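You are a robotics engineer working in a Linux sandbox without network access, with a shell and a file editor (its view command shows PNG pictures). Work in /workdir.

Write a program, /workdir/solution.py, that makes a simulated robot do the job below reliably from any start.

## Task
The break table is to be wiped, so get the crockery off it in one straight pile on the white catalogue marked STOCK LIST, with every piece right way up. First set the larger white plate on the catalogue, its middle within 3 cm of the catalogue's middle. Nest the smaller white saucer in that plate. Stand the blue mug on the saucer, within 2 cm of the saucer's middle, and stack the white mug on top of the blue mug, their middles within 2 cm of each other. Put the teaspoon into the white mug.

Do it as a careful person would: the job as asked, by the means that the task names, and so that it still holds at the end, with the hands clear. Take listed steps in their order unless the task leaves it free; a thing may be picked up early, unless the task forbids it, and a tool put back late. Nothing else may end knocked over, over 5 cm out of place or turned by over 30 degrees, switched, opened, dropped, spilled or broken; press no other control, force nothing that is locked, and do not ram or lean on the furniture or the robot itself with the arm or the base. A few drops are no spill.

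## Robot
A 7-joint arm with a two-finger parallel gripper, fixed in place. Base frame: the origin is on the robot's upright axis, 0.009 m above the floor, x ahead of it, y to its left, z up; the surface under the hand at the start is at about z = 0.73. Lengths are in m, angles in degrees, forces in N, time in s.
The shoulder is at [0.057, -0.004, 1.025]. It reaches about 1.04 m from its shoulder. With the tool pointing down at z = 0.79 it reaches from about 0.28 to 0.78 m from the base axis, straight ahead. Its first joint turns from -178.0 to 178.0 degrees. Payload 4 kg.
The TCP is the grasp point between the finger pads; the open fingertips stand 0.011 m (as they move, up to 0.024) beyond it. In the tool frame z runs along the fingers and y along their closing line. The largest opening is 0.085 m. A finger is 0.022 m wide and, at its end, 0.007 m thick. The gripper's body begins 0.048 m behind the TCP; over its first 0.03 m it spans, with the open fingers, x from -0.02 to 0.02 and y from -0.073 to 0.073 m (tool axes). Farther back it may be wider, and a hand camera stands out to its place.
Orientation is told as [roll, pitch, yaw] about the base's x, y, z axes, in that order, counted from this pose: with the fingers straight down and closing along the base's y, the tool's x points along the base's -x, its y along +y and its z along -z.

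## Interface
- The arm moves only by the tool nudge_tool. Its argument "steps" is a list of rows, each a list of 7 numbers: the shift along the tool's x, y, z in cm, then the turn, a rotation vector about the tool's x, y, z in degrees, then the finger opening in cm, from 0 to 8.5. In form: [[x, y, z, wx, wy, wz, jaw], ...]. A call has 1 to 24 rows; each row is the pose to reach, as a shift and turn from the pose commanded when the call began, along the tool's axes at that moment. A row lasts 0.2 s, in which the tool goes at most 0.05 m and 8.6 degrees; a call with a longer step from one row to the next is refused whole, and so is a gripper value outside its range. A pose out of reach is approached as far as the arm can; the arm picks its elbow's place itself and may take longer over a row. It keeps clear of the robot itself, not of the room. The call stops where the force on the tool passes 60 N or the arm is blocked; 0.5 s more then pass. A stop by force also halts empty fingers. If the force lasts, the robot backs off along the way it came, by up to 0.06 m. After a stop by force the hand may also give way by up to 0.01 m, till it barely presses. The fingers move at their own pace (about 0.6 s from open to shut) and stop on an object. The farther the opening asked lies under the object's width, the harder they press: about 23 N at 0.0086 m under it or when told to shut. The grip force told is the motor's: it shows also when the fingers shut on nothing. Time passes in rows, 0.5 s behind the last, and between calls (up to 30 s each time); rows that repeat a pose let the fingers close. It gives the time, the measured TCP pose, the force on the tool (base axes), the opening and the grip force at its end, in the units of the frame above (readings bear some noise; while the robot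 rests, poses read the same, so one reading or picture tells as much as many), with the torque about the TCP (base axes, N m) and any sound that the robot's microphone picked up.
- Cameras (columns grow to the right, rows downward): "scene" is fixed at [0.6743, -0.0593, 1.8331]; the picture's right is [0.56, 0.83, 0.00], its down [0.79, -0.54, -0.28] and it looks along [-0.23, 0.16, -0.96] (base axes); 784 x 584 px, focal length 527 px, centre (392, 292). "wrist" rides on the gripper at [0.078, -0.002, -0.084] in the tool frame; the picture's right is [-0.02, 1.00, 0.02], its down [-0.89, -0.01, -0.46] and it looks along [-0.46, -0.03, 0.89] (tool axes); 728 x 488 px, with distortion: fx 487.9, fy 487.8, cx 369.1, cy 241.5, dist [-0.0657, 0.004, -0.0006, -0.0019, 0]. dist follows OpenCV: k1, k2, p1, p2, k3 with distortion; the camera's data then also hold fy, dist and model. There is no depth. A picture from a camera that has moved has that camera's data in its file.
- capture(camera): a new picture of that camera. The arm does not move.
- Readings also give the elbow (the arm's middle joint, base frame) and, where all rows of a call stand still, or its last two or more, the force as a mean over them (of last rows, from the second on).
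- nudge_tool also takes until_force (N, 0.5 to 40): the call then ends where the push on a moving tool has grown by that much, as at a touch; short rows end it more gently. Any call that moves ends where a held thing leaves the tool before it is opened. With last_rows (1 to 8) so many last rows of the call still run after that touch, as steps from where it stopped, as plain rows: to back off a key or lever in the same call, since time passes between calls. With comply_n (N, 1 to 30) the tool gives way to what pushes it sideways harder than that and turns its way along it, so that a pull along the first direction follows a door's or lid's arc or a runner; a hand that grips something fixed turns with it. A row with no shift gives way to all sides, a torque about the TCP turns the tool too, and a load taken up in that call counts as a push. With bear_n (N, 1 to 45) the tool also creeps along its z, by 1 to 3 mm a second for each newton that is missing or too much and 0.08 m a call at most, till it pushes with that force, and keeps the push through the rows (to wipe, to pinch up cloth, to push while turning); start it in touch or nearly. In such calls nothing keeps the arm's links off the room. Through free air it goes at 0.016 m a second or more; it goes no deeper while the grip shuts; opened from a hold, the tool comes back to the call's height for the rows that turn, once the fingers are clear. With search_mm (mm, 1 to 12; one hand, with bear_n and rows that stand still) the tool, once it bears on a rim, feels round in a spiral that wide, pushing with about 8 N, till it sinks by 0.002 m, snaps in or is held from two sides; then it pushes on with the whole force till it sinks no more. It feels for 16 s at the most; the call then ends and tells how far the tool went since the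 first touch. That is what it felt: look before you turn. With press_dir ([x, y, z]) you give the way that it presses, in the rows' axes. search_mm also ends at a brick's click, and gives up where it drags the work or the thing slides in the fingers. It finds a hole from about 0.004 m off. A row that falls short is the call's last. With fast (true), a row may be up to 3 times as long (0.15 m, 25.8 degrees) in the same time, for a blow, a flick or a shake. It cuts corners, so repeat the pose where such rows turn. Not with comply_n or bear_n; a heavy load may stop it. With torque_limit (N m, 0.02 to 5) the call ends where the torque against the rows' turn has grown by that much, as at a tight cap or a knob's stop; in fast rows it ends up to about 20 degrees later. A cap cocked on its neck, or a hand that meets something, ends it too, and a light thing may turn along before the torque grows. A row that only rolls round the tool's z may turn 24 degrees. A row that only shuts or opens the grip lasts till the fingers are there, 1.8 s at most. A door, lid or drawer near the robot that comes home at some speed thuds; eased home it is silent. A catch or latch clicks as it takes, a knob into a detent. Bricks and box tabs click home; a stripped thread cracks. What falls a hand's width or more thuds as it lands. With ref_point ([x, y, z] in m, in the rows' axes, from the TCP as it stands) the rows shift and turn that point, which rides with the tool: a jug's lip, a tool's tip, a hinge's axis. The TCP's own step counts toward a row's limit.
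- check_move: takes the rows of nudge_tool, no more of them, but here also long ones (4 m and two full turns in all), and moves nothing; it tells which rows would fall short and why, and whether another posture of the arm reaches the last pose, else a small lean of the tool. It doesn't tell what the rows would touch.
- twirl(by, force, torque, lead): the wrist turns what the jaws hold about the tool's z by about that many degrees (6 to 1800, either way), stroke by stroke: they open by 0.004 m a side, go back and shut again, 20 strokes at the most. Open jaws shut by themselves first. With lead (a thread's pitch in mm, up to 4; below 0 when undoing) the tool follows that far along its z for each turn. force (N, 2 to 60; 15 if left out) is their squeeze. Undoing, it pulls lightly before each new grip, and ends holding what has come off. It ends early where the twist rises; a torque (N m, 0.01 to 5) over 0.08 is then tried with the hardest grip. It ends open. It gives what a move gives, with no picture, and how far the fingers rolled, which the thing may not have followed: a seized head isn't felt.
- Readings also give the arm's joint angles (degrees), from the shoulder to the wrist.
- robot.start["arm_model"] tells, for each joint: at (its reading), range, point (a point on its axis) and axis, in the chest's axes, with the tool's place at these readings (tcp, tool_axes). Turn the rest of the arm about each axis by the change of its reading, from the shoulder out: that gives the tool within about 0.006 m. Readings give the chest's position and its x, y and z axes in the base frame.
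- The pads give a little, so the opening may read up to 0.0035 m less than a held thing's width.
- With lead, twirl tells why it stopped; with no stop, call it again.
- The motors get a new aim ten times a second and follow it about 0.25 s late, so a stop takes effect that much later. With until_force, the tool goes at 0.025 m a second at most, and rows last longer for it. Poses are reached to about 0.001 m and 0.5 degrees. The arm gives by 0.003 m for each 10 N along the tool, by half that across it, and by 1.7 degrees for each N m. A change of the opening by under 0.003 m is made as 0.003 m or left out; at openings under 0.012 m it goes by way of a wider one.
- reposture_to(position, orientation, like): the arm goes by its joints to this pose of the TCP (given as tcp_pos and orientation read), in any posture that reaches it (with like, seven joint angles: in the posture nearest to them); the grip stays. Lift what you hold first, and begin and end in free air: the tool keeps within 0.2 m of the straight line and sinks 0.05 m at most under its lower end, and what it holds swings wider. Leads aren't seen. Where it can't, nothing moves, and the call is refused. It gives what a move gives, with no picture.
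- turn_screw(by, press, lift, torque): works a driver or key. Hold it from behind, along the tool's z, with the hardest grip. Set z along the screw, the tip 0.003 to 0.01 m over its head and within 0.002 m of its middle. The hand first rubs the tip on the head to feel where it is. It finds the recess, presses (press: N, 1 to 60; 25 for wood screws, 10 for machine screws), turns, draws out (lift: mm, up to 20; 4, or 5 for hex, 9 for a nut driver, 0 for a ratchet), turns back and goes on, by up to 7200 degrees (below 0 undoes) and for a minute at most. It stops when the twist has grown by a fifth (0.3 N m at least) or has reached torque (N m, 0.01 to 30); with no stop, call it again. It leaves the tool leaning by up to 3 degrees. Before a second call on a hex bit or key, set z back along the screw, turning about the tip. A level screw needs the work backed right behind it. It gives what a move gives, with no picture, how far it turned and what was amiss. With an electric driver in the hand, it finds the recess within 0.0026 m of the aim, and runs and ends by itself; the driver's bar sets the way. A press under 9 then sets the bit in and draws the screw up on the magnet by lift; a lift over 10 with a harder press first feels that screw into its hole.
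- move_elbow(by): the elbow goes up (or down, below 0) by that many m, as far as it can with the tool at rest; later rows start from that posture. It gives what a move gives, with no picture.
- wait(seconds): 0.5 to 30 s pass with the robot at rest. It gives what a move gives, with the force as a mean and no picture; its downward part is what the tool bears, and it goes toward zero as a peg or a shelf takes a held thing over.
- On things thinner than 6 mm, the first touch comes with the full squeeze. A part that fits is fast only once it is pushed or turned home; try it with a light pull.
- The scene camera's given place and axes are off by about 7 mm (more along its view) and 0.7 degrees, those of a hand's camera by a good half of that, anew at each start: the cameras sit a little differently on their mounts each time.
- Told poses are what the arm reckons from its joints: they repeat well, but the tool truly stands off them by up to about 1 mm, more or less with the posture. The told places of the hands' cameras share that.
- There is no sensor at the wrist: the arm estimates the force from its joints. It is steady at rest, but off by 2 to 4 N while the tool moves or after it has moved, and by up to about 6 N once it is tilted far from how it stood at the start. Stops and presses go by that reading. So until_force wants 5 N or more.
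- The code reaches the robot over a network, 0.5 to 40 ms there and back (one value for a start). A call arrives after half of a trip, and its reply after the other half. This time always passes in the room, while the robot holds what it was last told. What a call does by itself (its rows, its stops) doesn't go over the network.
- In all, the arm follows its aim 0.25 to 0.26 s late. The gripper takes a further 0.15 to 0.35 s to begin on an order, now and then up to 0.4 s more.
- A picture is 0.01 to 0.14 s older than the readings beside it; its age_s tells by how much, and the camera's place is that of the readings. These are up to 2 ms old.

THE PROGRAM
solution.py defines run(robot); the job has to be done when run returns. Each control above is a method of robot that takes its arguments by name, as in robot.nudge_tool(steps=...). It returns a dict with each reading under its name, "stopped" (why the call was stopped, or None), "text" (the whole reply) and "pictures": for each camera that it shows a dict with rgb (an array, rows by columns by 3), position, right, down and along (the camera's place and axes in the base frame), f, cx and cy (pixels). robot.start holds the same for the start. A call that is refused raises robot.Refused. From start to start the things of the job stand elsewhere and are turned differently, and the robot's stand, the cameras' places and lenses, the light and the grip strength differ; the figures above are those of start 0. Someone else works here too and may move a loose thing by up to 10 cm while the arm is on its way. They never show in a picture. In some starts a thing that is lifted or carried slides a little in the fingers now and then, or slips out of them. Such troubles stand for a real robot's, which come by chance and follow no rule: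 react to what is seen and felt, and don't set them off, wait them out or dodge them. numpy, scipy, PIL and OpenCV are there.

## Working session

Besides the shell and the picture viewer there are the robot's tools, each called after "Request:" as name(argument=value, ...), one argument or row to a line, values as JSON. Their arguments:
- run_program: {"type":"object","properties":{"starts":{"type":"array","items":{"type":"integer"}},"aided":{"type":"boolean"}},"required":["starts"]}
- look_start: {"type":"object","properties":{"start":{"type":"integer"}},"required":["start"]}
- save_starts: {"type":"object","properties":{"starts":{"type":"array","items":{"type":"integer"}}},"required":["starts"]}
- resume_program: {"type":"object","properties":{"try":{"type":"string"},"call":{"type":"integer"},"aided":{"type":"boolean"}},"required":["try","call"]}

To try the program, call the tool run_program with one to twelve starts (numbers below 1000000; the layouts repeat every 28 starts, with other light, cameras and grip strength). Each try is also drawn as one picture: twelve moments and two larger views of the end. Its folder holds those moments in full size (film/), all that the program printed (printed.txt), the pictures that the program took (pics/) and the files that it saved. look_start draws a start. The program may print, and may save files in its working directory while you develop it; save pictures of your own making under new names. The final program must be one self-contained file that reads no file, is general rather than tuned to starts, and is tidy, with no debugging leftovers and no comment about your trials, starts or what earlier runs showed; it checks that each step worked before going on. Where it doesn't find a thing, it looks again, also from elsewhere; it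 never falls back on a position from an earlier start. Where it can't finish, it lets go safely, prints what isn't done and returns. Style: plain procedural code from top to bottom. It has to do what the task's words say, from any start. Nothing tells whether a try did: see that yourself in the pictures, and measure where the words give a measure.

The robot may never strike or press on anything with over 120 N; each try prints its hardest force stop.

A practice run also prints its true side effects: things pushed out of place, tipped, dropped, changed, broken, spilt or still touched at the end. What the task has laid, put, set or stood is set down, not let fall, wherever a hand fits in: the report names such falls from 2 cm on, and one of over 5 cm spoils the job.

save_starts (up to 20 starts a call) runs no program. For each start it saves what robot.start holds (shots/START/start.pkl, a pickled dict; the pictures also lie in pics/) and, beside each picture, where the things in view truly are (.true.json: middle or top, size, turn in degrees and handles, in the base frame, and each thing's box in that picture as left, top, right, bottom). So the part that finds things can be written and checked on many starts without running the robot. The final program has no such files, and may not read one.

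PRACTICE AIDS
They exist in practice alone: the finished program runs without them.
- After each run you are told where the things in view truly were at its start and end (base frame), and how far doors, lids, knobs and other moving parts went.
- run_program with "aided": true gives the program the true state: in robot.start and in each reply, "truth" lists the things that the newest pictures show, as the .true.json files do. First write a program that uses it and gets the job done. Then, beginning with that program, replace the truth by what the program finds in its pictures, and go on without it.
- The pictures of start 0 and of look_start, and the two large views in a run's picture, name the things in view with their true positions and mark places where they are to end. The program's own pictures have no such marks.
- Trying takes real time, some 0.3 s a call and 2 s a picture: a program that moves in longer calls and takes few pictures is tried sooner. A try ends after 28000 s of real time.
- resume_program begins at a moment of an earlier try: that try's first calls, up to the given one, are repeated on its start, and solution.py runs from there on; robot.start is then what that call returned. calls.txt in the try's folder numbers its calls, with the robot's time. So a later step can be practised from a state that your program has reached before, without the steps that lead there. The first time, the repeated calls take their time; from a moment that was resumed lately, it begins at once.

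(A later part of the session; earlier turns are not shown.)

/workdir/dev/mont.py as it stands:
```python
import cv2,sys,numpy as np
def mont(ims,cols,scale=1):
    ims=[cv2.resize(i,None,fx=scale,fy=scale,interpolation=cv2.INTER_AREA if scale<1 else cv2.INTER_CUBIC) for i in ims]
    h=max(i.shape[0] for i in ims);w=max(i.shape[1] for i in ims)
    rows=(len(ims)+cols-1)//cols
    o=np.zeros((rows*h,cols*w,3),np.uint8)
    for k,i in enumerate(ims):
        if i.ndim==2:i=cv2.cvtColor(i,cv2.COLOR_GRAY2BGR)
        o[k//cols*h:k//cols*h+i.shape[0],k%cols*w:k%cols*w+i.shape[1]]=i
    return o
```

```bash
cd /workdir; cat > dev/lib0.py <<'E'
import numpy as np, cv2, pickle
from scipy.spatial.transform import Rotation as Rot
DOWN=np.diag([-1.,1.,-1.]); UP=np.array([0,0,1.])
S={}
def unit(v):
    v=np.asarray(v,float);return v/np.linalg.norm(v)
def pose(r=None):
    r=r or S['r']
    return np.array(r['tcp_pos'],float),Rot.from_euler('xyz',r['orientation'],degrees=True).as_matrix()@DOWN
def rotm(a,t):
    K=np.array([[0,-a[2],a[1]],[a[2],0,-a[0]],[-a[1],a[0],0]])
    return np.eye(3)+np.sin(t)*K+(1-np.cos(t))*K@K
def setup(st):
    m=st['arm_model'];C=np.array(st['chest axes']).T;c=np.array(st['chest position'])
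    S['pt']=np.array(m['point'])@C.T+c;S['ax']=np.array([unit(a) for a in m['axis']])@C.T
    S['q0']=np.radians(m['at']);S['lim']=np.radians(m['range']);S['tcp0']=C@m['tcp']+c;S['R0']=C@np.array(m['tool_axes']).T
    S['r']=st
def fk(q):
    R=np.eye(3);t=np.zeros(3);P=[];A=[]
    for i in range(7):
        P.append(R@S['pt'][i]+t);A.append(R@S['ax'][i])
        Q=rotm(S['ax'][i],q[i]-S['q0'][i]);t=t+R@(S['pt'][i]-Q@S['pt'][i]);R=R@Q
    return R@S['tcp0']+t,R@S['R0'],np.array(P),np.array(A)
def ik(p,R,q,it=60,mar=3):
    q=np.array(q,float);lo=S['lim'][:,0]+np.radians(mar);hi=S['lim'][:,1]-np.radians(mar)
    for k in range(it):
        t,Q,P,A=fk(q)
        e=np.r_[p-t,0.3*Rot.from_matrix(R@Q.T).as_rotvec()]
        if np.linalg.norm(e)<3e-4:return q
        J=np.r_[np.cross(A,t-P).T,0.3*A.T]
        d=J.T@np.linalg.solve(J@J.T+1e-4*np.eye(6),e)
        b=((q<=lo)&(d<0))|((q>=hi)&(d>0))
        if b.any():
            J[:,b]=0;d=J.T@np.linalg.solve(J@J.T+1e-4*np.eye(6),e)
        q=np.clip(q+d*min(1,0.4/np.abs(d).max()),lo,hi)
    return None
def hand(az,tilt,roll=0):
    "tool leaning by tilt from straight down towards azimuth az, camera on top/outside"
    return (Rot.from_euler('z',az,degrees=True)*Rot.from_euler('y',-tilt,degrees=True)).as_matrix()@np.diag([1.,-1,-1])@Rot.from_euler('z',roll,degrees=True).as_matrix()
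def seed(p,R):
    w=p-0.31*R[:,2];a=np.degrees(np.arctan2(w[1],w[0]-0.06))
    return np.radians([a,10,0,100,0,30,0])
def rows_to(p,R,jaw,step=0.04,ang=7):
    p0,R0=pose();d=R0.T@(p-p0);w=np.degrees(Rot.from_matrix(R0.T@R).as_rotvec())
    n=int(max(1,np.ceil(np.linalg.norm(d)/step),np.ceil(np.linalg.norm(w)/ang)))
    return [[*(d*100*k/n),*(w*k/n),jaw*100] for k in range(1,n+1)]
def move(robot,p,R,jaw,step=0.04,ang=7,**kw):
    for _ in range(8):
        rows=rows_to(np.array(p),R,jaw,step,ang)
        S['r']=robot.nudge_tool(steps=[[float(x) for x in r] for r in rows[:24]],**kw)
        if S['r']['stopped'] or len(rows)<=24:break
    rep('move');return S['r']
def rep(t):
    r=S['r'];print(t,r['time_s'],r['tcp_pos'],r['orientation'],'F',r['contact_force'],'M',r['moment'],'o',r['opening'],r['gripper_force'],'q',r['joint angles'],r['stopped'])
def repo(robot,p,R,like=None):
    o=Rot.from_matrix(R@DOWN).as_euler('xyz',degrees=True)
    kw={} if like is None else dict(like=[float(x) for x in np.degrees(like)])
    S['r']=robot.reposture_to(position=[float(x) for x in p],orientation=[float(x) for x in o],**kw);rep('repo')
def truth(r,name):
    return [t for t in r['truth'] if name in t['name']]
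E
python3 - <<'E'
import sys;sys.path.insert(0,'dev')
from lib0 import *
np.set_printoptions(precision=3,suppress=True,linewidth=200)
for s in range(0,40):
    d=pickle.load(open(f'shots/{s}/start.pkl','rb'))
    p,R=pose(d);w=d['pictures']['wrist'];c=d['pictures']['scene']
    if s<31:print(s,p,d['orientation'],np.round(d['joint angles']),R.T@(w['position']-p),R.T@w['along'],w['f'],w['rgb'].shape[:2],c['position'],c['f'],c['rgb'].shape[:2],'dist' in c)
setup(pickle.load(open(f'shots/0/start.pkl','rb')))
for p,R in[([.5,0,1.1],hand(0,0)),([.6,0,.82],hand(0,60)),([.6,0,.82],hand(0,45)),([.55,-.13,.85],hand(-20,60)),([.55,-.13,.85],hand(-50,60))]:
    q=ik(np.array(p),R,seed(np.array(p),R));print(None if q is None else (np.degrees(q),fk(q)[2][3]))
E
```

```text
0 [0.459 0.029 1.109] [0.0, 0.0, 0.1] [-40.  23. -68.  80.  22.  91. 155.] [ 0.077 -0.001 -0.085] [-0.464 -0.029  0.885] 487.9 (488, 728) [ 0.674 -0.059  1.833] 526.7 (584, 784) False
1 [ 0.457 -0.051  1.097] [0.0, 0.0, 0.0] [  47.   33.   94.   85.  -33.   96. -136.] [ 0.078  0.007 -0.085] [-0.441  0.009  0.897] 435.4 (488, 728) [0.505 0.007 1.866] 495.5 (584, 784) False
2 [0.459 0.027 1.103] [0.0, -0.1, 0.0] [-43.  27. -76.  81.  26.  91. 150.] [ 0.079 -0.002 -0.083] [-0.498  0.028  0.866] 420.4 (488, 728) [ 0.78  -0.263  1.901] 503.3 (584, 784) False
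3 [ 0.425 -0.023  1.069] [0.0, -0.1, -0.1] [117. -40.  77.  95.  39.  94. 139.] [ 0.081  0.003 -0.085] [-0.492 -0.036  0.87 ] 507.4 (488, 728) [ 0.432 -0.202  1.807] 578.8 (584, 784) False
4 [0.358 0.116 1.167] [0.0, 0.2, -0.1] [  4.   2. -17.  83.   0.  96. 158.] [ 0.085  0.006 -0.085] [-0.456  0.05   0.889] 477.8 (488, 728) [0.38  0.169 1.913] 677.2 (584, 784) False
5 [0.427 0.171 1.09 ] [0.0, 0.1, -0.1] [ -7.  17. -44.  83.  12.  85. 143.] [ 0.078  0.002 -0.081] [-0.372  0.038  0.928] 415.2 (488, 728) [ 0.867 -0.029  1.823] 658.4 (584, 784) False
6 [ 0.452 -0.085  1.142] [0.2, -0.2, 0.0] [  12.   12.   33.   76.   -7.   93. -160.] [ 0.083  0.003 -0.085] [-0.45   0.022  0.893] 485.1 (488, 728) [0.538 0.066 1.907] 499.2 (584, 784) False
7 [0.388 0.317 1.119] [0.0, 0.0, 0.0] [ 44.  20.   1.  69.  -0.  91. 136.] [ 0.074 -0.003 -0.08 ] [-0.453 -0.017  0.892] 426.0 (488, 728) [ 0.502 -0.401  1.783] 550.1 (584, 784) False
8 [0.267 0.342 1.103] [0.0, 0.0, 0.0] [ 57.  12.  -2.  83.   0.  86. 121.] [ 0.082  0.001 -0.082] [-0.463 -0.038  0.885] 507.9 (488, 728) [0.803 0.161 2.179] 802.3 (584, 784) False
9 [ 0.425 -0.339  1.088] [-0.1, 0.1, 0.0] [ -33.   26.   17.   66.   -7.   89. -131.] [ 0.077 -0.005 -0.079] [-0.437  0.004  0.9  ] 431.7 (488, 728) [ 0.733 -0.166  1.859] 520.8 (584, 784) False
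10 [ 0.428 -0.169  1.122] [0.0, 0.0, 0.0] [  -2.   13.   30.   79.   -6.   90. -149.] [ 0.074 -0.001 -0.082] [-0.351  0.038  0.935] 486.5 (488, 728) [0.804 0.159 1.846] 624.1 (584, 784) False
11 [ 0.433 -0.148  1.118] [0.0, 0.0, 0.0] [   0.   12.   28.   80.   -6.   89. -152.] [ 0.081 -0.003 -0.086] [-0.356  0.062  0.933] 497.7 (488, 728) [ 1.274 -0.013  1.964] 802.3 (584, 784) False
12 [ 0.426 -0.173  1.116] [0.0, 0.0, 0.0] [  -3.   13.   29.   80.   -6.   88. -148.] [ 0.077 -0.002 -0.081] [-0.472  0.06   0.88 ] 412.5 (488, 728) [1.138 0.545 1.606] 656.0 (584, 784) False
13 [0.46  0.012 1.107] [0.0, 0.0, 0.0] [-43.  23. -67.  80.  22.  90. 157.] [ 0.074  0.003 -0.08 ] [-0.406 -0.002  0.914] 433.3 (488, 728) [0.6   0.176 1.898] 506.6 (584, 784) False
14 [0.375 0.035 1.13 ] [0.0, -0.1, 0.0] [110. -25.  72.  92.  24.  95. 143.] [ 0.082  0.006 -0.081] [-0.409  0.041  0.912] 518.9 (488, 728) [1.181 0.207 1.636] 672.5 (584, 784) False
15 [0.235 0.362 1.086] [0.0, 0.0, -0.1] [ 63.  12.  -2.  85.   0.  83. 116.] [ 0.081  0.002 -0.079] [-0.388 -0.014  0.921] 421.0 (488, 728) [0.591 0.076 1.917] 533.0 (584, 784) False
16 [ 0.345 -0.149  1.166] [0.0, 0.0, 0.1] [ -15.    1.   14.   84.   -0.   95. -152.] [ 0.077  0.007 -0.084] [-0.493  0.019  0.87 ] 481.9 (488, 728) [ 0.783 -0.247  1.903] 543.7 (584, 784) False
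17 [ 0.371 -0.061  1.153] [0.0, 0.0, 0.0] [  -5.    0.    7.   86.    0.   93. -168.] [ 0.077 -0.004 -0.082] [-0.379 -0.069  0.923] 478.3 (488, 728) [ 0.457 -0.388  2.24 ] 693.9 (584, 784) False
18 [0.457 0.051 1.117] [0.0, 0.0, 0.0] [-37.  24. -69.  78.  22.  92. 151.] [ 0.076 -0.003 -0.082] [-0.457  0.005  0.889] 412.6 (488, 728) [ 0.752 -0.197  1.831] 751.0 (584, 784) False
19 [ 0.452 -0.085  1.058] [0.2, 0.0, -0.1] [  42.   33.   91.   91.  -33.   90. -131.] [ 0.081  0.001 -0.082] [-0.365 -0.035  0.93 ] 459.3 (488, 728) [ 0.86  -0.084  1.81 ] 578.1 (584, 784) False
20 [0.335 0.171 1.127] [0.0, 0.0, 0.1] [ 20.   2. -12.  90.   0.  88. 148.] [ 0.075 -0.003 -0.08 ] [-0.497 -0.039  0.867] 471.2 (488, 728) [ 0.824 -0.215  2.214] 701.6 (584, 784) False
21 [ 0.472 -0.23   1.054] [0.0, -0.1, 0.0] [  -4.   25.   40.   78.  -16.   83. -136.] [ 0.079 -0.003 -0.08 ] [-0.416  0.028  0.909] 494.2 (488, 728) [ 0.793 -0.265  1.793] 532.9 (584, 784) False
22 [0.478 0.259 1.089] [0.1, -0.1, 0.0] [ 19.  27. -22.  66.  10.  89. 141.] [ 0.077 -0.005 -0.081] [-0.461  0.013  0.887] 489.8 (488, 728) [0.689 0.177 1.835] 580.2 (584, 784) False
23 [ 0.458 -0.11   1.094] [0.0, 0.1, 0.0] [   5.   14.   28.   82.   -7.   85. -158.] [ 0.077 -0.002 -0.084] [-0.408 -0.004  0.913] 435.7 (488, 728) [ 0.473 -0.077  1.841] 557.0 (584, 784) False
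24 [ 0.367 -0.084  1.152] [0.0, 0.0, -0.1] [  -9.    0.    7.   87.    0.   93. -164.] [ 0.079  0.007 -0.084] [-0.438 -0.055  0.897] 449.9 (488, 728) [0.884 0.037 1.824] 690.1 (584, 784) False
25 [0.45  0.099 1.12 ] [0.1, 0.0, -0.1] [-29.  23. -67.  78.  21.  92. 145.] [ 0.082 -0.001 -0.081] [-0.484 -0.     0.875] 529.0 (488, 728) [ 0.826 -0.055  1.857] 548.3 (584, 784) False
26 [0.376 0.01  1.159] [-0.1, -0.1, 0.0] [110. -28.  69.  87.  27. 103. 143.] [ 0.08   0.005 -0.084] [-0.499  0.057  0.865] 450.2 (488, 728) [ 0.704 -0.285  1.867] 503.7 (584, 784) False
27 [0.335 0.172 1.121] [0.0, 0.0, 0.1] [ 21.   2. -11.  91.   0.  87. 148.] [ 0.08   0.    -0.084] [-0.379  0.04   0.925] 438.9 (488, 728) [ 0.362 -0.07   1.911] 601.0 (584, 784) False
28 [0.33  0.182 1.123] [0.0, 0.0, 0.0] [ 23.   2. -11.  91.   0.  88. 146.] [ 0.079  0.006 -0.081] [-0.364 -0.012  0.931] 429.5 (488, 728) [ 0.319 -0.892  1.61 ] 802.3 (584, 784) False
29 [0.194 0.322 1.161] [0.0, 0.0, -0.1] [ 67.   5.  -0.  80.   0.  95. 113.] [ 0.082 -0.001 -0.083] [-0.407  0.022  0.913] 449.4 (488, 728) [0.312 0.08  1.862] 663.9 (584, 784) False
30 [ 0.41  -0.208  1.17 ] [0.1, 0.1, 0.1] [ -16.   13.   21.   69.   -5.   98. -144.] [ 0.074  0.    -0.079] [-0.504 -0.06   0.862] 472.6 (488, 728) [ 1.556 -0.4    1.809] 802.3 (584, 784) False
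(array([ 0.18 , 17.439,  0.548, 75.627, -0.167, 86.936,  0.333]), array([ 0.186, -0.005,  1.426]))
(array([ -0.138,  52.09 ,   0.22 , 138.9  ,   0.33 , -70.994,  -0.125]), array([ 0.392, -0.006,  1.283]))
(array([ -0.36 ,  39.667,  -0.131, 130.699,   0.195, -35.37 ,   0.078]), array([ 0.328, -0.007,  1.349]))
None
(array([ 58.193,  71.908,  70.553, 131.172,  18.418, -17.527, -97.537]), array([0.28 , 0.336, 1.15 ]))
```

```bash
cd /workdir; cat dev/lib0.py > solution.py; cat >> solution.py <<'E'
def run(robot):
    setup(robot.start);st=robot.start
    pl=np.array(truth(st,'plate')[0]['centre']);sa=np.array(truth(st,'saucer')[0]['centre']);ca=np.array(truth(st,'stock')[0]['centre'])
    pics=[]
    def snap():
        r=robot.capture(camera='wrist');pics.append((r['pictures']['wrist'],pose(r),r['truth']));print(list(r.keys()),list(S['r'].get('pictures',{}).keys()))
    p=np.array([.5,0.1,1.1]);R=hand(0,0)
    repo(robot,p,R,ik(p,R,seed(p,R)));snap()
    # side view of plate
    def side(c,az,d,tilt,roll,dz):
        R=hand(az,tilt,roll);u=np.array([np.cos(np.radians(az)),np.sin(np.radians(az)),0])
        p=c-d*u+dz*UP
        q=ik(p+.15*UP,R,seed(p,R));print(q)
        repo(robot,p+.15*UP,R,q)
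        move(robot,p,R,0.085);snap();print(S['r']['text'])
        move(robot,p+.2*UP,R,0.085)
    side(sa,60,.16,85,90,0.0)
    side(sa,60,.16,70,0,-0.01)
    side(pl,-55,.19,80,-90,0.0)
    side(ca,25,.2,80,90,0.05)
    pickle.dump(pics,open('p.pkl','wb'))
E
```

```text
(no output)
```

Request:
run_program(
  starts=[22],
  aided=true,
)

```text
start 22: the program crashed; ended at 8 s after 2 calls; force stops 0; side effects: none; picture: runs/003_start22/film.png
truly, at the start (base frame, m): side plate middle [0.692, -0.019, 0.823], turned -92.0 degrees; stock catalogue middle [0.737, 0.39, 0.774], turned -83.0 degrees; saucer middle [0.524, 0.649, 0.821], turned -91.0 degrees; mug middle [0.524, 0.632, 0.767], turned -92.0 degrees; mug middle [0.691, -0.036, 0.767], turned -92.0 degrees; teaspoon middle [0.512, 0.152, 0.727], turned 114.0 degrees; marker box middle [0.722, 0.371, 0.745], turned -84.0 degrees
truly, at the end (base frame, m): side plate middle [0.692, -0.019, 0.823], turned -92.0 degrees; stock catalogue middle [0.737, 0.39, 0.774], turned -83.0 degrees; saucer middle [0.524, 0.649, 0.821], turned -91.0 degrees; mug middle [0.524, 0.632, 0.767], turned -92.0 degrees; teaspoon middle [0.512, 0.152, 0.727], turned 114.0 degrees
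repo 8.4 [0.4998, 0.1002, 1.0998] [0.0, -0.2, 179.9] F [-1.4, 0.9, -1.7] M [-0.11, -0.33, -0.04] o 0.0853 0.1 q [15.9, 19.0, 4.8, 73.4, -1.6, 87.8, -11.3] None
Traceback (most recent call last):
  File "solution.py", line 68, in run
    repo(robot,p,R,ik(p,R,seed(p,R)));snap()
                                      ~~~~^^
  File "solution.py", line 66, in snap
    r=robot.capture(camera='wrist');pics.append((r['pictures']['wrist'],pose(r),r['truth']));print(list(r.keys()),list(S['r'].get('pictures',{}).keys()))
                                                                        ~~~~^^^
  File "solution.py", line 9, in pose
    return np.array(r['tcp_pos'],float),Rot.from_euler('xyz',r['orientation'],degrees=True).as_matrix()@DOWN
                    ~^^^^^^^^^^^
KeyError: 'tcp_pos'
```

```bash
cd /workdir; sed -i "s/pose(r),r\['truth'\]/pose(),r['truth']/" solution.py
```

```text
(no output)
```

Request:
run_program(
  starts=[22],
  aided=true,
)

```text
start 22: the program ran to its end; ended at 49 s after 18 calls; force stops 0; side effects: none; picture: runs/004_start22/film.png
truly, at the start (base frame, m): side plate middle [0.692, -0.019, 0.823], turned -92.0 degrees; stock catalogue middle [0.737, 0.39, 0.774], turned -83.0 degrees; saucer middle [0.524, 0.649, 0.821], turned -91.0 degrees; mug middle [0.524, 0.632, 0.767], turned -92.0 degrees; mug middle [0.691, -0.036, 0.767], turned -92.0 degrees; teaspoon middle [0.512, 0.152, 0.727], turned 114.0 degrees; marker box middle [0.722, 0.371, 0.745], turned -84.0 degrees
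truly, at the end (base frame, m): side plate middle [0.692, -0.019, 0.823], turned -92.0 degrees; stock catalogue middle [0.737, 0.39, 0.774], turned -83.0 degrees; saucer middle [0.524, 0.649, 0.821], turned -91.0 degrees; mug middle [0.524, 0.632, 0.767], turned -92.0 degrees; teaspoon middle [0.512, 0.152, 0.727], turned 114.0 degrees
0, 121.5, 10.6, -68.7, 22.7]
elbow: [0.391, 0.185, 1.2071]
joints allow a turn about the tool's z of: [300.0, -290.0]
chest position: [-0.0, 0.0, 1.025]
chest axes: [[1.0, 0.0, 0.0], [0.0, 1.0, 0.0], [0.0, 0.0, 1.0]]
move 26.8 [0.4437, 0.5098, 1.0111] [0.5, 69.9, -119.8] F [-2.3, -0.8, -1.4] M [0.11, -0.18, -0.44] o 0.0853 0.1 q [25.1, 32.7, -30.4, 122.2, 3.4, -39.6, 15.3] None
[ 1.11111022  0.95722041  0.46351809  1.60267323  1.04931717  1.28132707
 -0.83511974]
repo 33.5 [0.583, 0.1362, 0.9728] [79.9, -0.1, -144.9] F [-0.5, 0.0, -1.5] M [-0.21, -0.36, 0.15] o 0.0853 0.0 q [63.7, 54.7, 26.6, 92.0, 60.1, 73.2, -47.7] None
move 34.9 [0.5831, 0.137, 0.8232] [80.2, 0.1, -145.1] F [-0.4, 1.1, -0.2] M [-0.02, -0.42, 0.02] o 0.0853 0.1 q [62.3, 72.8, 24.2, 86.8, 57.5, 69.1, -59.7] None
['stopped', 'text', 'taken', 'truth', 'pictures'] []
time_s: 34.9
tcp_pos: [0.5831, 0.137, 0.8232]
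orientation: [80.2, 0.1, -145.1]
contact_force: [-0.4, 1.1, -0.2]
moment: [-0.02, -0.42, 0.02]
opening: 0.0853
gripper_force: 0.1
joint angles: [62.3, 72.8, 24.2, 86.8, 57.5, 69.1, -59.7]
elbow: [0.2531, 0.3542, 1.1471]
joints allow a turn about the tool's z of: [200.0, -240.0]
chest position: [-0.0, 0.0, 1.025]
chest axes: [[1.0, 0.0, 0.0], [0.0, 1.0, 0.0], [0.0, 0.0, 1.0]]
move 36.6 [0.5827, 0.1363, 1.023] [79.9, 0.0, -145.0] F [-0.5, 1.3, -1.9] M [-0.28, -0.42, -0.04] o 0.0853 0.0 q [64.2, 49.4, 27.5, 91.4, 60.8, 75.6, -42.7] None
[-0.0104458   1.06933221 -1.01839064  2.38523241 -0.27331533 -1.61933205
 -0.75474759]
repo 45.7 [0.5558, 0.3052, 0.9743] [-80.0, 0.3, 115.1] F [-2.8, 0.6, -0.8] M [-0.16, -0.22, -0.38] o 0.0853 0.1 q [0.2, 59.7, -56.4, 136.7, -15.7, -91.9, -45.1] None
move 47.2 [0.5554, 0.3067, 0.8231] [-80.2, -0.1, 115.1] F [-2.0, -0.1, -1.5] M [-0.07, -0.33, -0.23] o 0.0853 0.0 q [6.4, 83.1, -39.6, 130.2, 3.8, -105.3, -48.2] None
['stopped', 'text', 'taken', 'truth', 'pictures'] []
time_s: 47.2
tcp_pos: [0.5554, 0.3067, 0.8231]
orientation: [-80.2, -0.1, 115.1]
contact_force: [-2.0, -0.1, -1.5]
moment: [-0.07, -0.33, -0.23]
opening: 0.0853
gripper_force: 0.0
joint angles: [6.4, 83.1, -39.6, 130.2, 3.8, -105.3, -48.2]
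elbow: [0.4749, 0.0402, 1.08]
joints allow a turn about the tool's z of: [190.0, -360.0]
chest position: [-0.0, 0.0, 1.025]
chest axes: [[1.0, 0.0, 0.0], [0.0, 1.0, 0.0], [0.0, 0.0, 1.0]]
move 48.9 [0.5563, 0.3047, 1.0249] [-79.7, -0.4, 114.8] F [-1.5, -0.1, -1.5] M [-0.08, -0.36, -0.28] o 0.0853 0.1 q [-3.9, 51.2, -63.4, 135.6, -23.4, -83.7, -43.8] None
```

```bash
cd /workdir; ls -R runs/004_start22; cat runs/004_start22/calls.txt | head -8; python3 - <<'E'
import sys;sys.path.insert(0,'dev')
from mont import *
import pickle
P=pickle.load(open('runs/004_start22/p.pkl','rb'))
ims=[p[0]['rgb'][:,:,::-1] for p in P]
ims[0]=ims[0][::-1,::-1];ims[2]=ims[2][::-1,::-1]
ims[1]=np.rot90(ims[1]);ims[3]=np.rot90(ims[3],-1);ims[4]=np.rot90(ims[4])
cv2.imwrite('dev/a.png',mont([ims[1],ims[3],ims[4]],3,1.2))
cv2.imwrite('dev/b.png',mont([ims[0],ims[2]],2,1.1))
print(P[4][2])
E
```

```text
runs/004_start22:
calls.txt
film
film.png
p.pkl
pics
printed.txt
solution.py

runs/004_start22/film:
00_0s.png
01_8s.png
02_8s.png
03_17s.png
04_17s.png
05_23s.png
06_23s.png
07_34s.png
08_34s.png
09_46s.png
10_46s.png
11_49s.png

runs/004_start22/pics:
000_scene.json
000_scene.png
000_wrist.json
000_wrist.png
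003_wrist.json
003_wrist.png
007_wrist.json
007_wrist.png
012_wrist.json
012_wrist.png
017_wrist.json
017_wrist.png
022_wrist.json
022_wrist.png
1 8.4 s reposture_to
2 8.4 s capture
3 16.9 s reposture_to
4 18.2 s nudge_tool
5 18.3 s capture
6 20.1 s nudge_tool
7 23.4 s reposture_to
8 25.0 s nudge_tool
[{'name': 'side plate', 'centre': [0.692, -0.019, 0.823], 'size': [0.195, 0.192, 0.02], 'yaw': -92.0, 'tilt': 0, 'foot_top_z': [0.813, 0.832]}, {'name': 'stock catalogue', 'centre': [0.737, 0.39, 0.774], 'size': [0.293, 0.215, 0.012], 'yaw': -83.0, 'tilt': 0, 'foot_top_z': [0.766, 0.781]}, {'name': 'saucer', 'centre': [0.524, 0.649, 0.821], 'size': [0.146, 0.144, 0.02], 'yaw': -91.0, 'tilt': 0, 'foot_top_z': [0.811, 0.831]}, {'name': 'mug', 'centre': [0.524, 0.632, 0.767], 'size': [0.113, 0.076, 0.093], 'yaw': -92.0, 'tilt': 0, 'foot_top_z': [0.72, 0.813], 'handles': [[0.522, 0.579, 0.774]]}, {'name': 'teaspoon', 'centre': [0.512, 0.152, 0.727], 'size': [0.136, 0.028, 0.014], 'yaw': 114.0, 'tilt': 0, 'foot_top_z': [0.72, 0.734], 'handles': [[0.52, 0.135, 0.727]]}, {'name': 'marker box', 'centre': [0.722, 0.371, 0.745], 'size': [0.195, 0.127, 0.049], 'yaw': -84.0, 'tilt': 0, 'foot_top_z': [0.72, 0.769]}, {'name': 'pencil box', 'centre': [0.705, 0.67, 0.762], 'size': [0.149, 0.083, 0.055], 'yaw': -58.0, 'tilt': 90, 'foot_top_z': [0.72, 0.804]}, {'name': 'marker pen', 'centre': [0.89, 0.067, 0.729], 'size': [0.131, 0.02, 0.017], 'yaw': -82.0, 'tilt': 0, 'foot_top_z': [0.72, 0.737]}]
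```

View /workdir/dev/a.png

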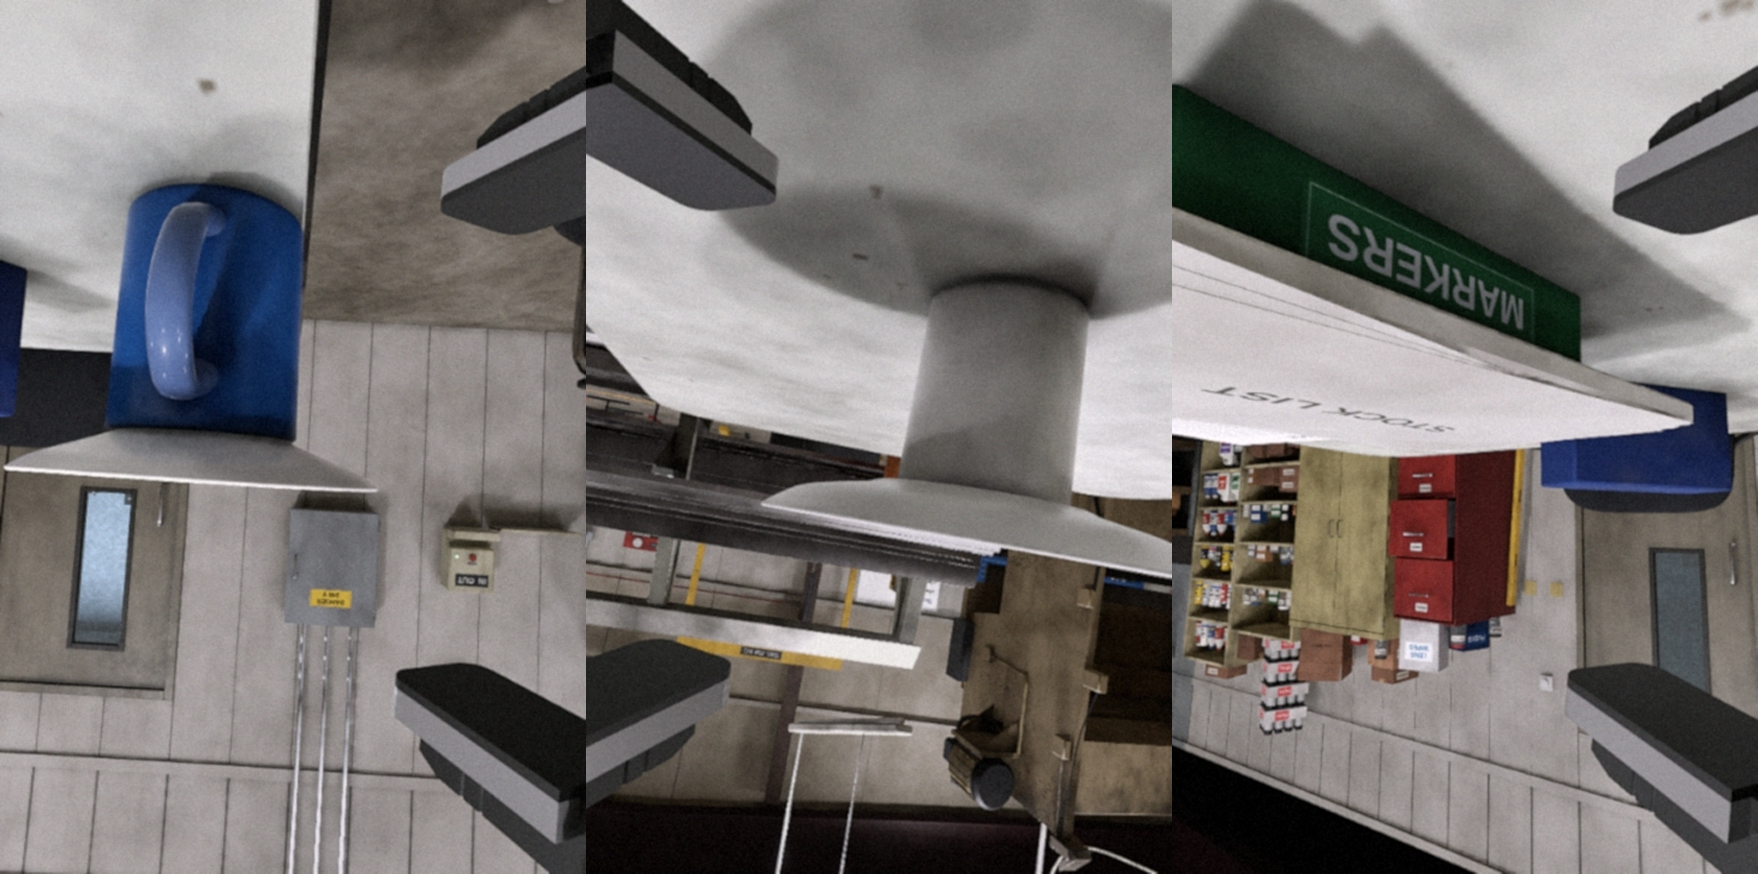

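View /workdir/dev/b.png

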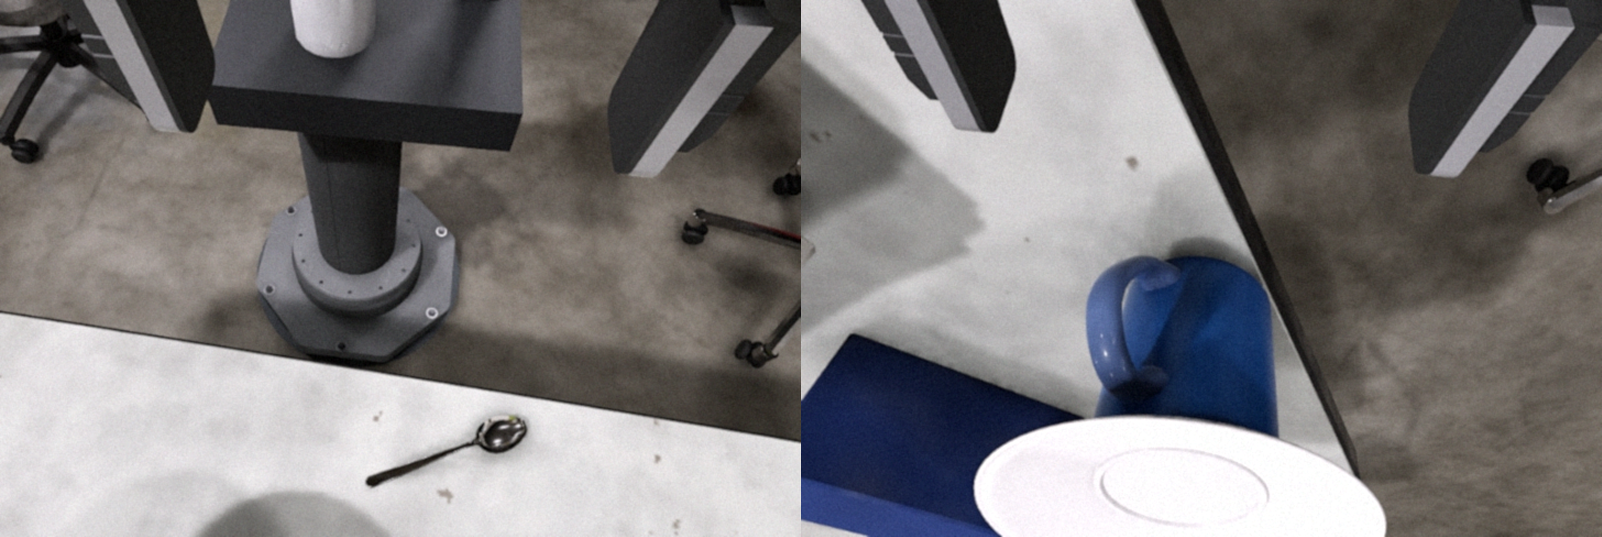

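```bash
cd /workdir; cat >> dev/lib0.py <<'E'
def project(c,P):
    d=np.asarray(P,float)-c['position'];z=np.maximum(d@c['along'],1e-3);x=d@c['right']/z;y=d@c['down']/z
    k1,k2,p1,p2,k3=c.get('dist',np.zeros(5));r=np.minimum(x*x+y*y,2.0);g=1+r*(k1+r*(k2+r*k3))
    return np.stack([c['cx']+c['f']*(x*g+2*p1*x*y+p2*(r+2*x*x)),c['cy']+c.get('fy',c['f'])*(y*g+p1*(r+2*y*y)+2*p2*x*y)],-1)
def plane_view(c,o,u,v,w,h,res):
    X,Y=np.meshgrid((np.arange(w)-w//2)*res,(np.arange(h)-h//2)*res)
    px=project(c,o+X[...,None]*u+Y[...,None]*v).astype(np.float32)
    return cv2.remap(np.ascontiguousarray(c['rgb']),px[...,0],px[...,1],cv2.INTER_CUBIC)
E
python3 - <<'E'
import sys;sys.path.insert(0,'dev')
from mont import *
from lib0 import *
P=pickle.load(open('runs/004_start22/p.pkl','rb'))
o=[]
for k,c in((1,[.524,.649,.813]),(3,[.692,-.019,.813])):
    cam=P[k][0];c=np.array(c);u=unit(np.cross(c-cam['position'],UP));print(cam['position'],np.linalg.norm(c-cam['position']))
    im=plane_view(cam,c-.03*UP,u,-UP,900,600,.00025)[:,:,::-1].copy()
    for i in range(10,900,40):im[::4,i]=(0,255,255) if i==450 else (0,0,255)
    for i in range(20,600,40):im[i,::4]=(0,255,255) if i==180 else (0,0,255)
    o.append(im)
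cv2.imwrite('dev/a.png',mont(o,2))
E
```

```text
[0.4692 0.4025 0.8317] 0.25320936001656813
[0.5997 0.2471 0.8321] 0.28230003542330634
```

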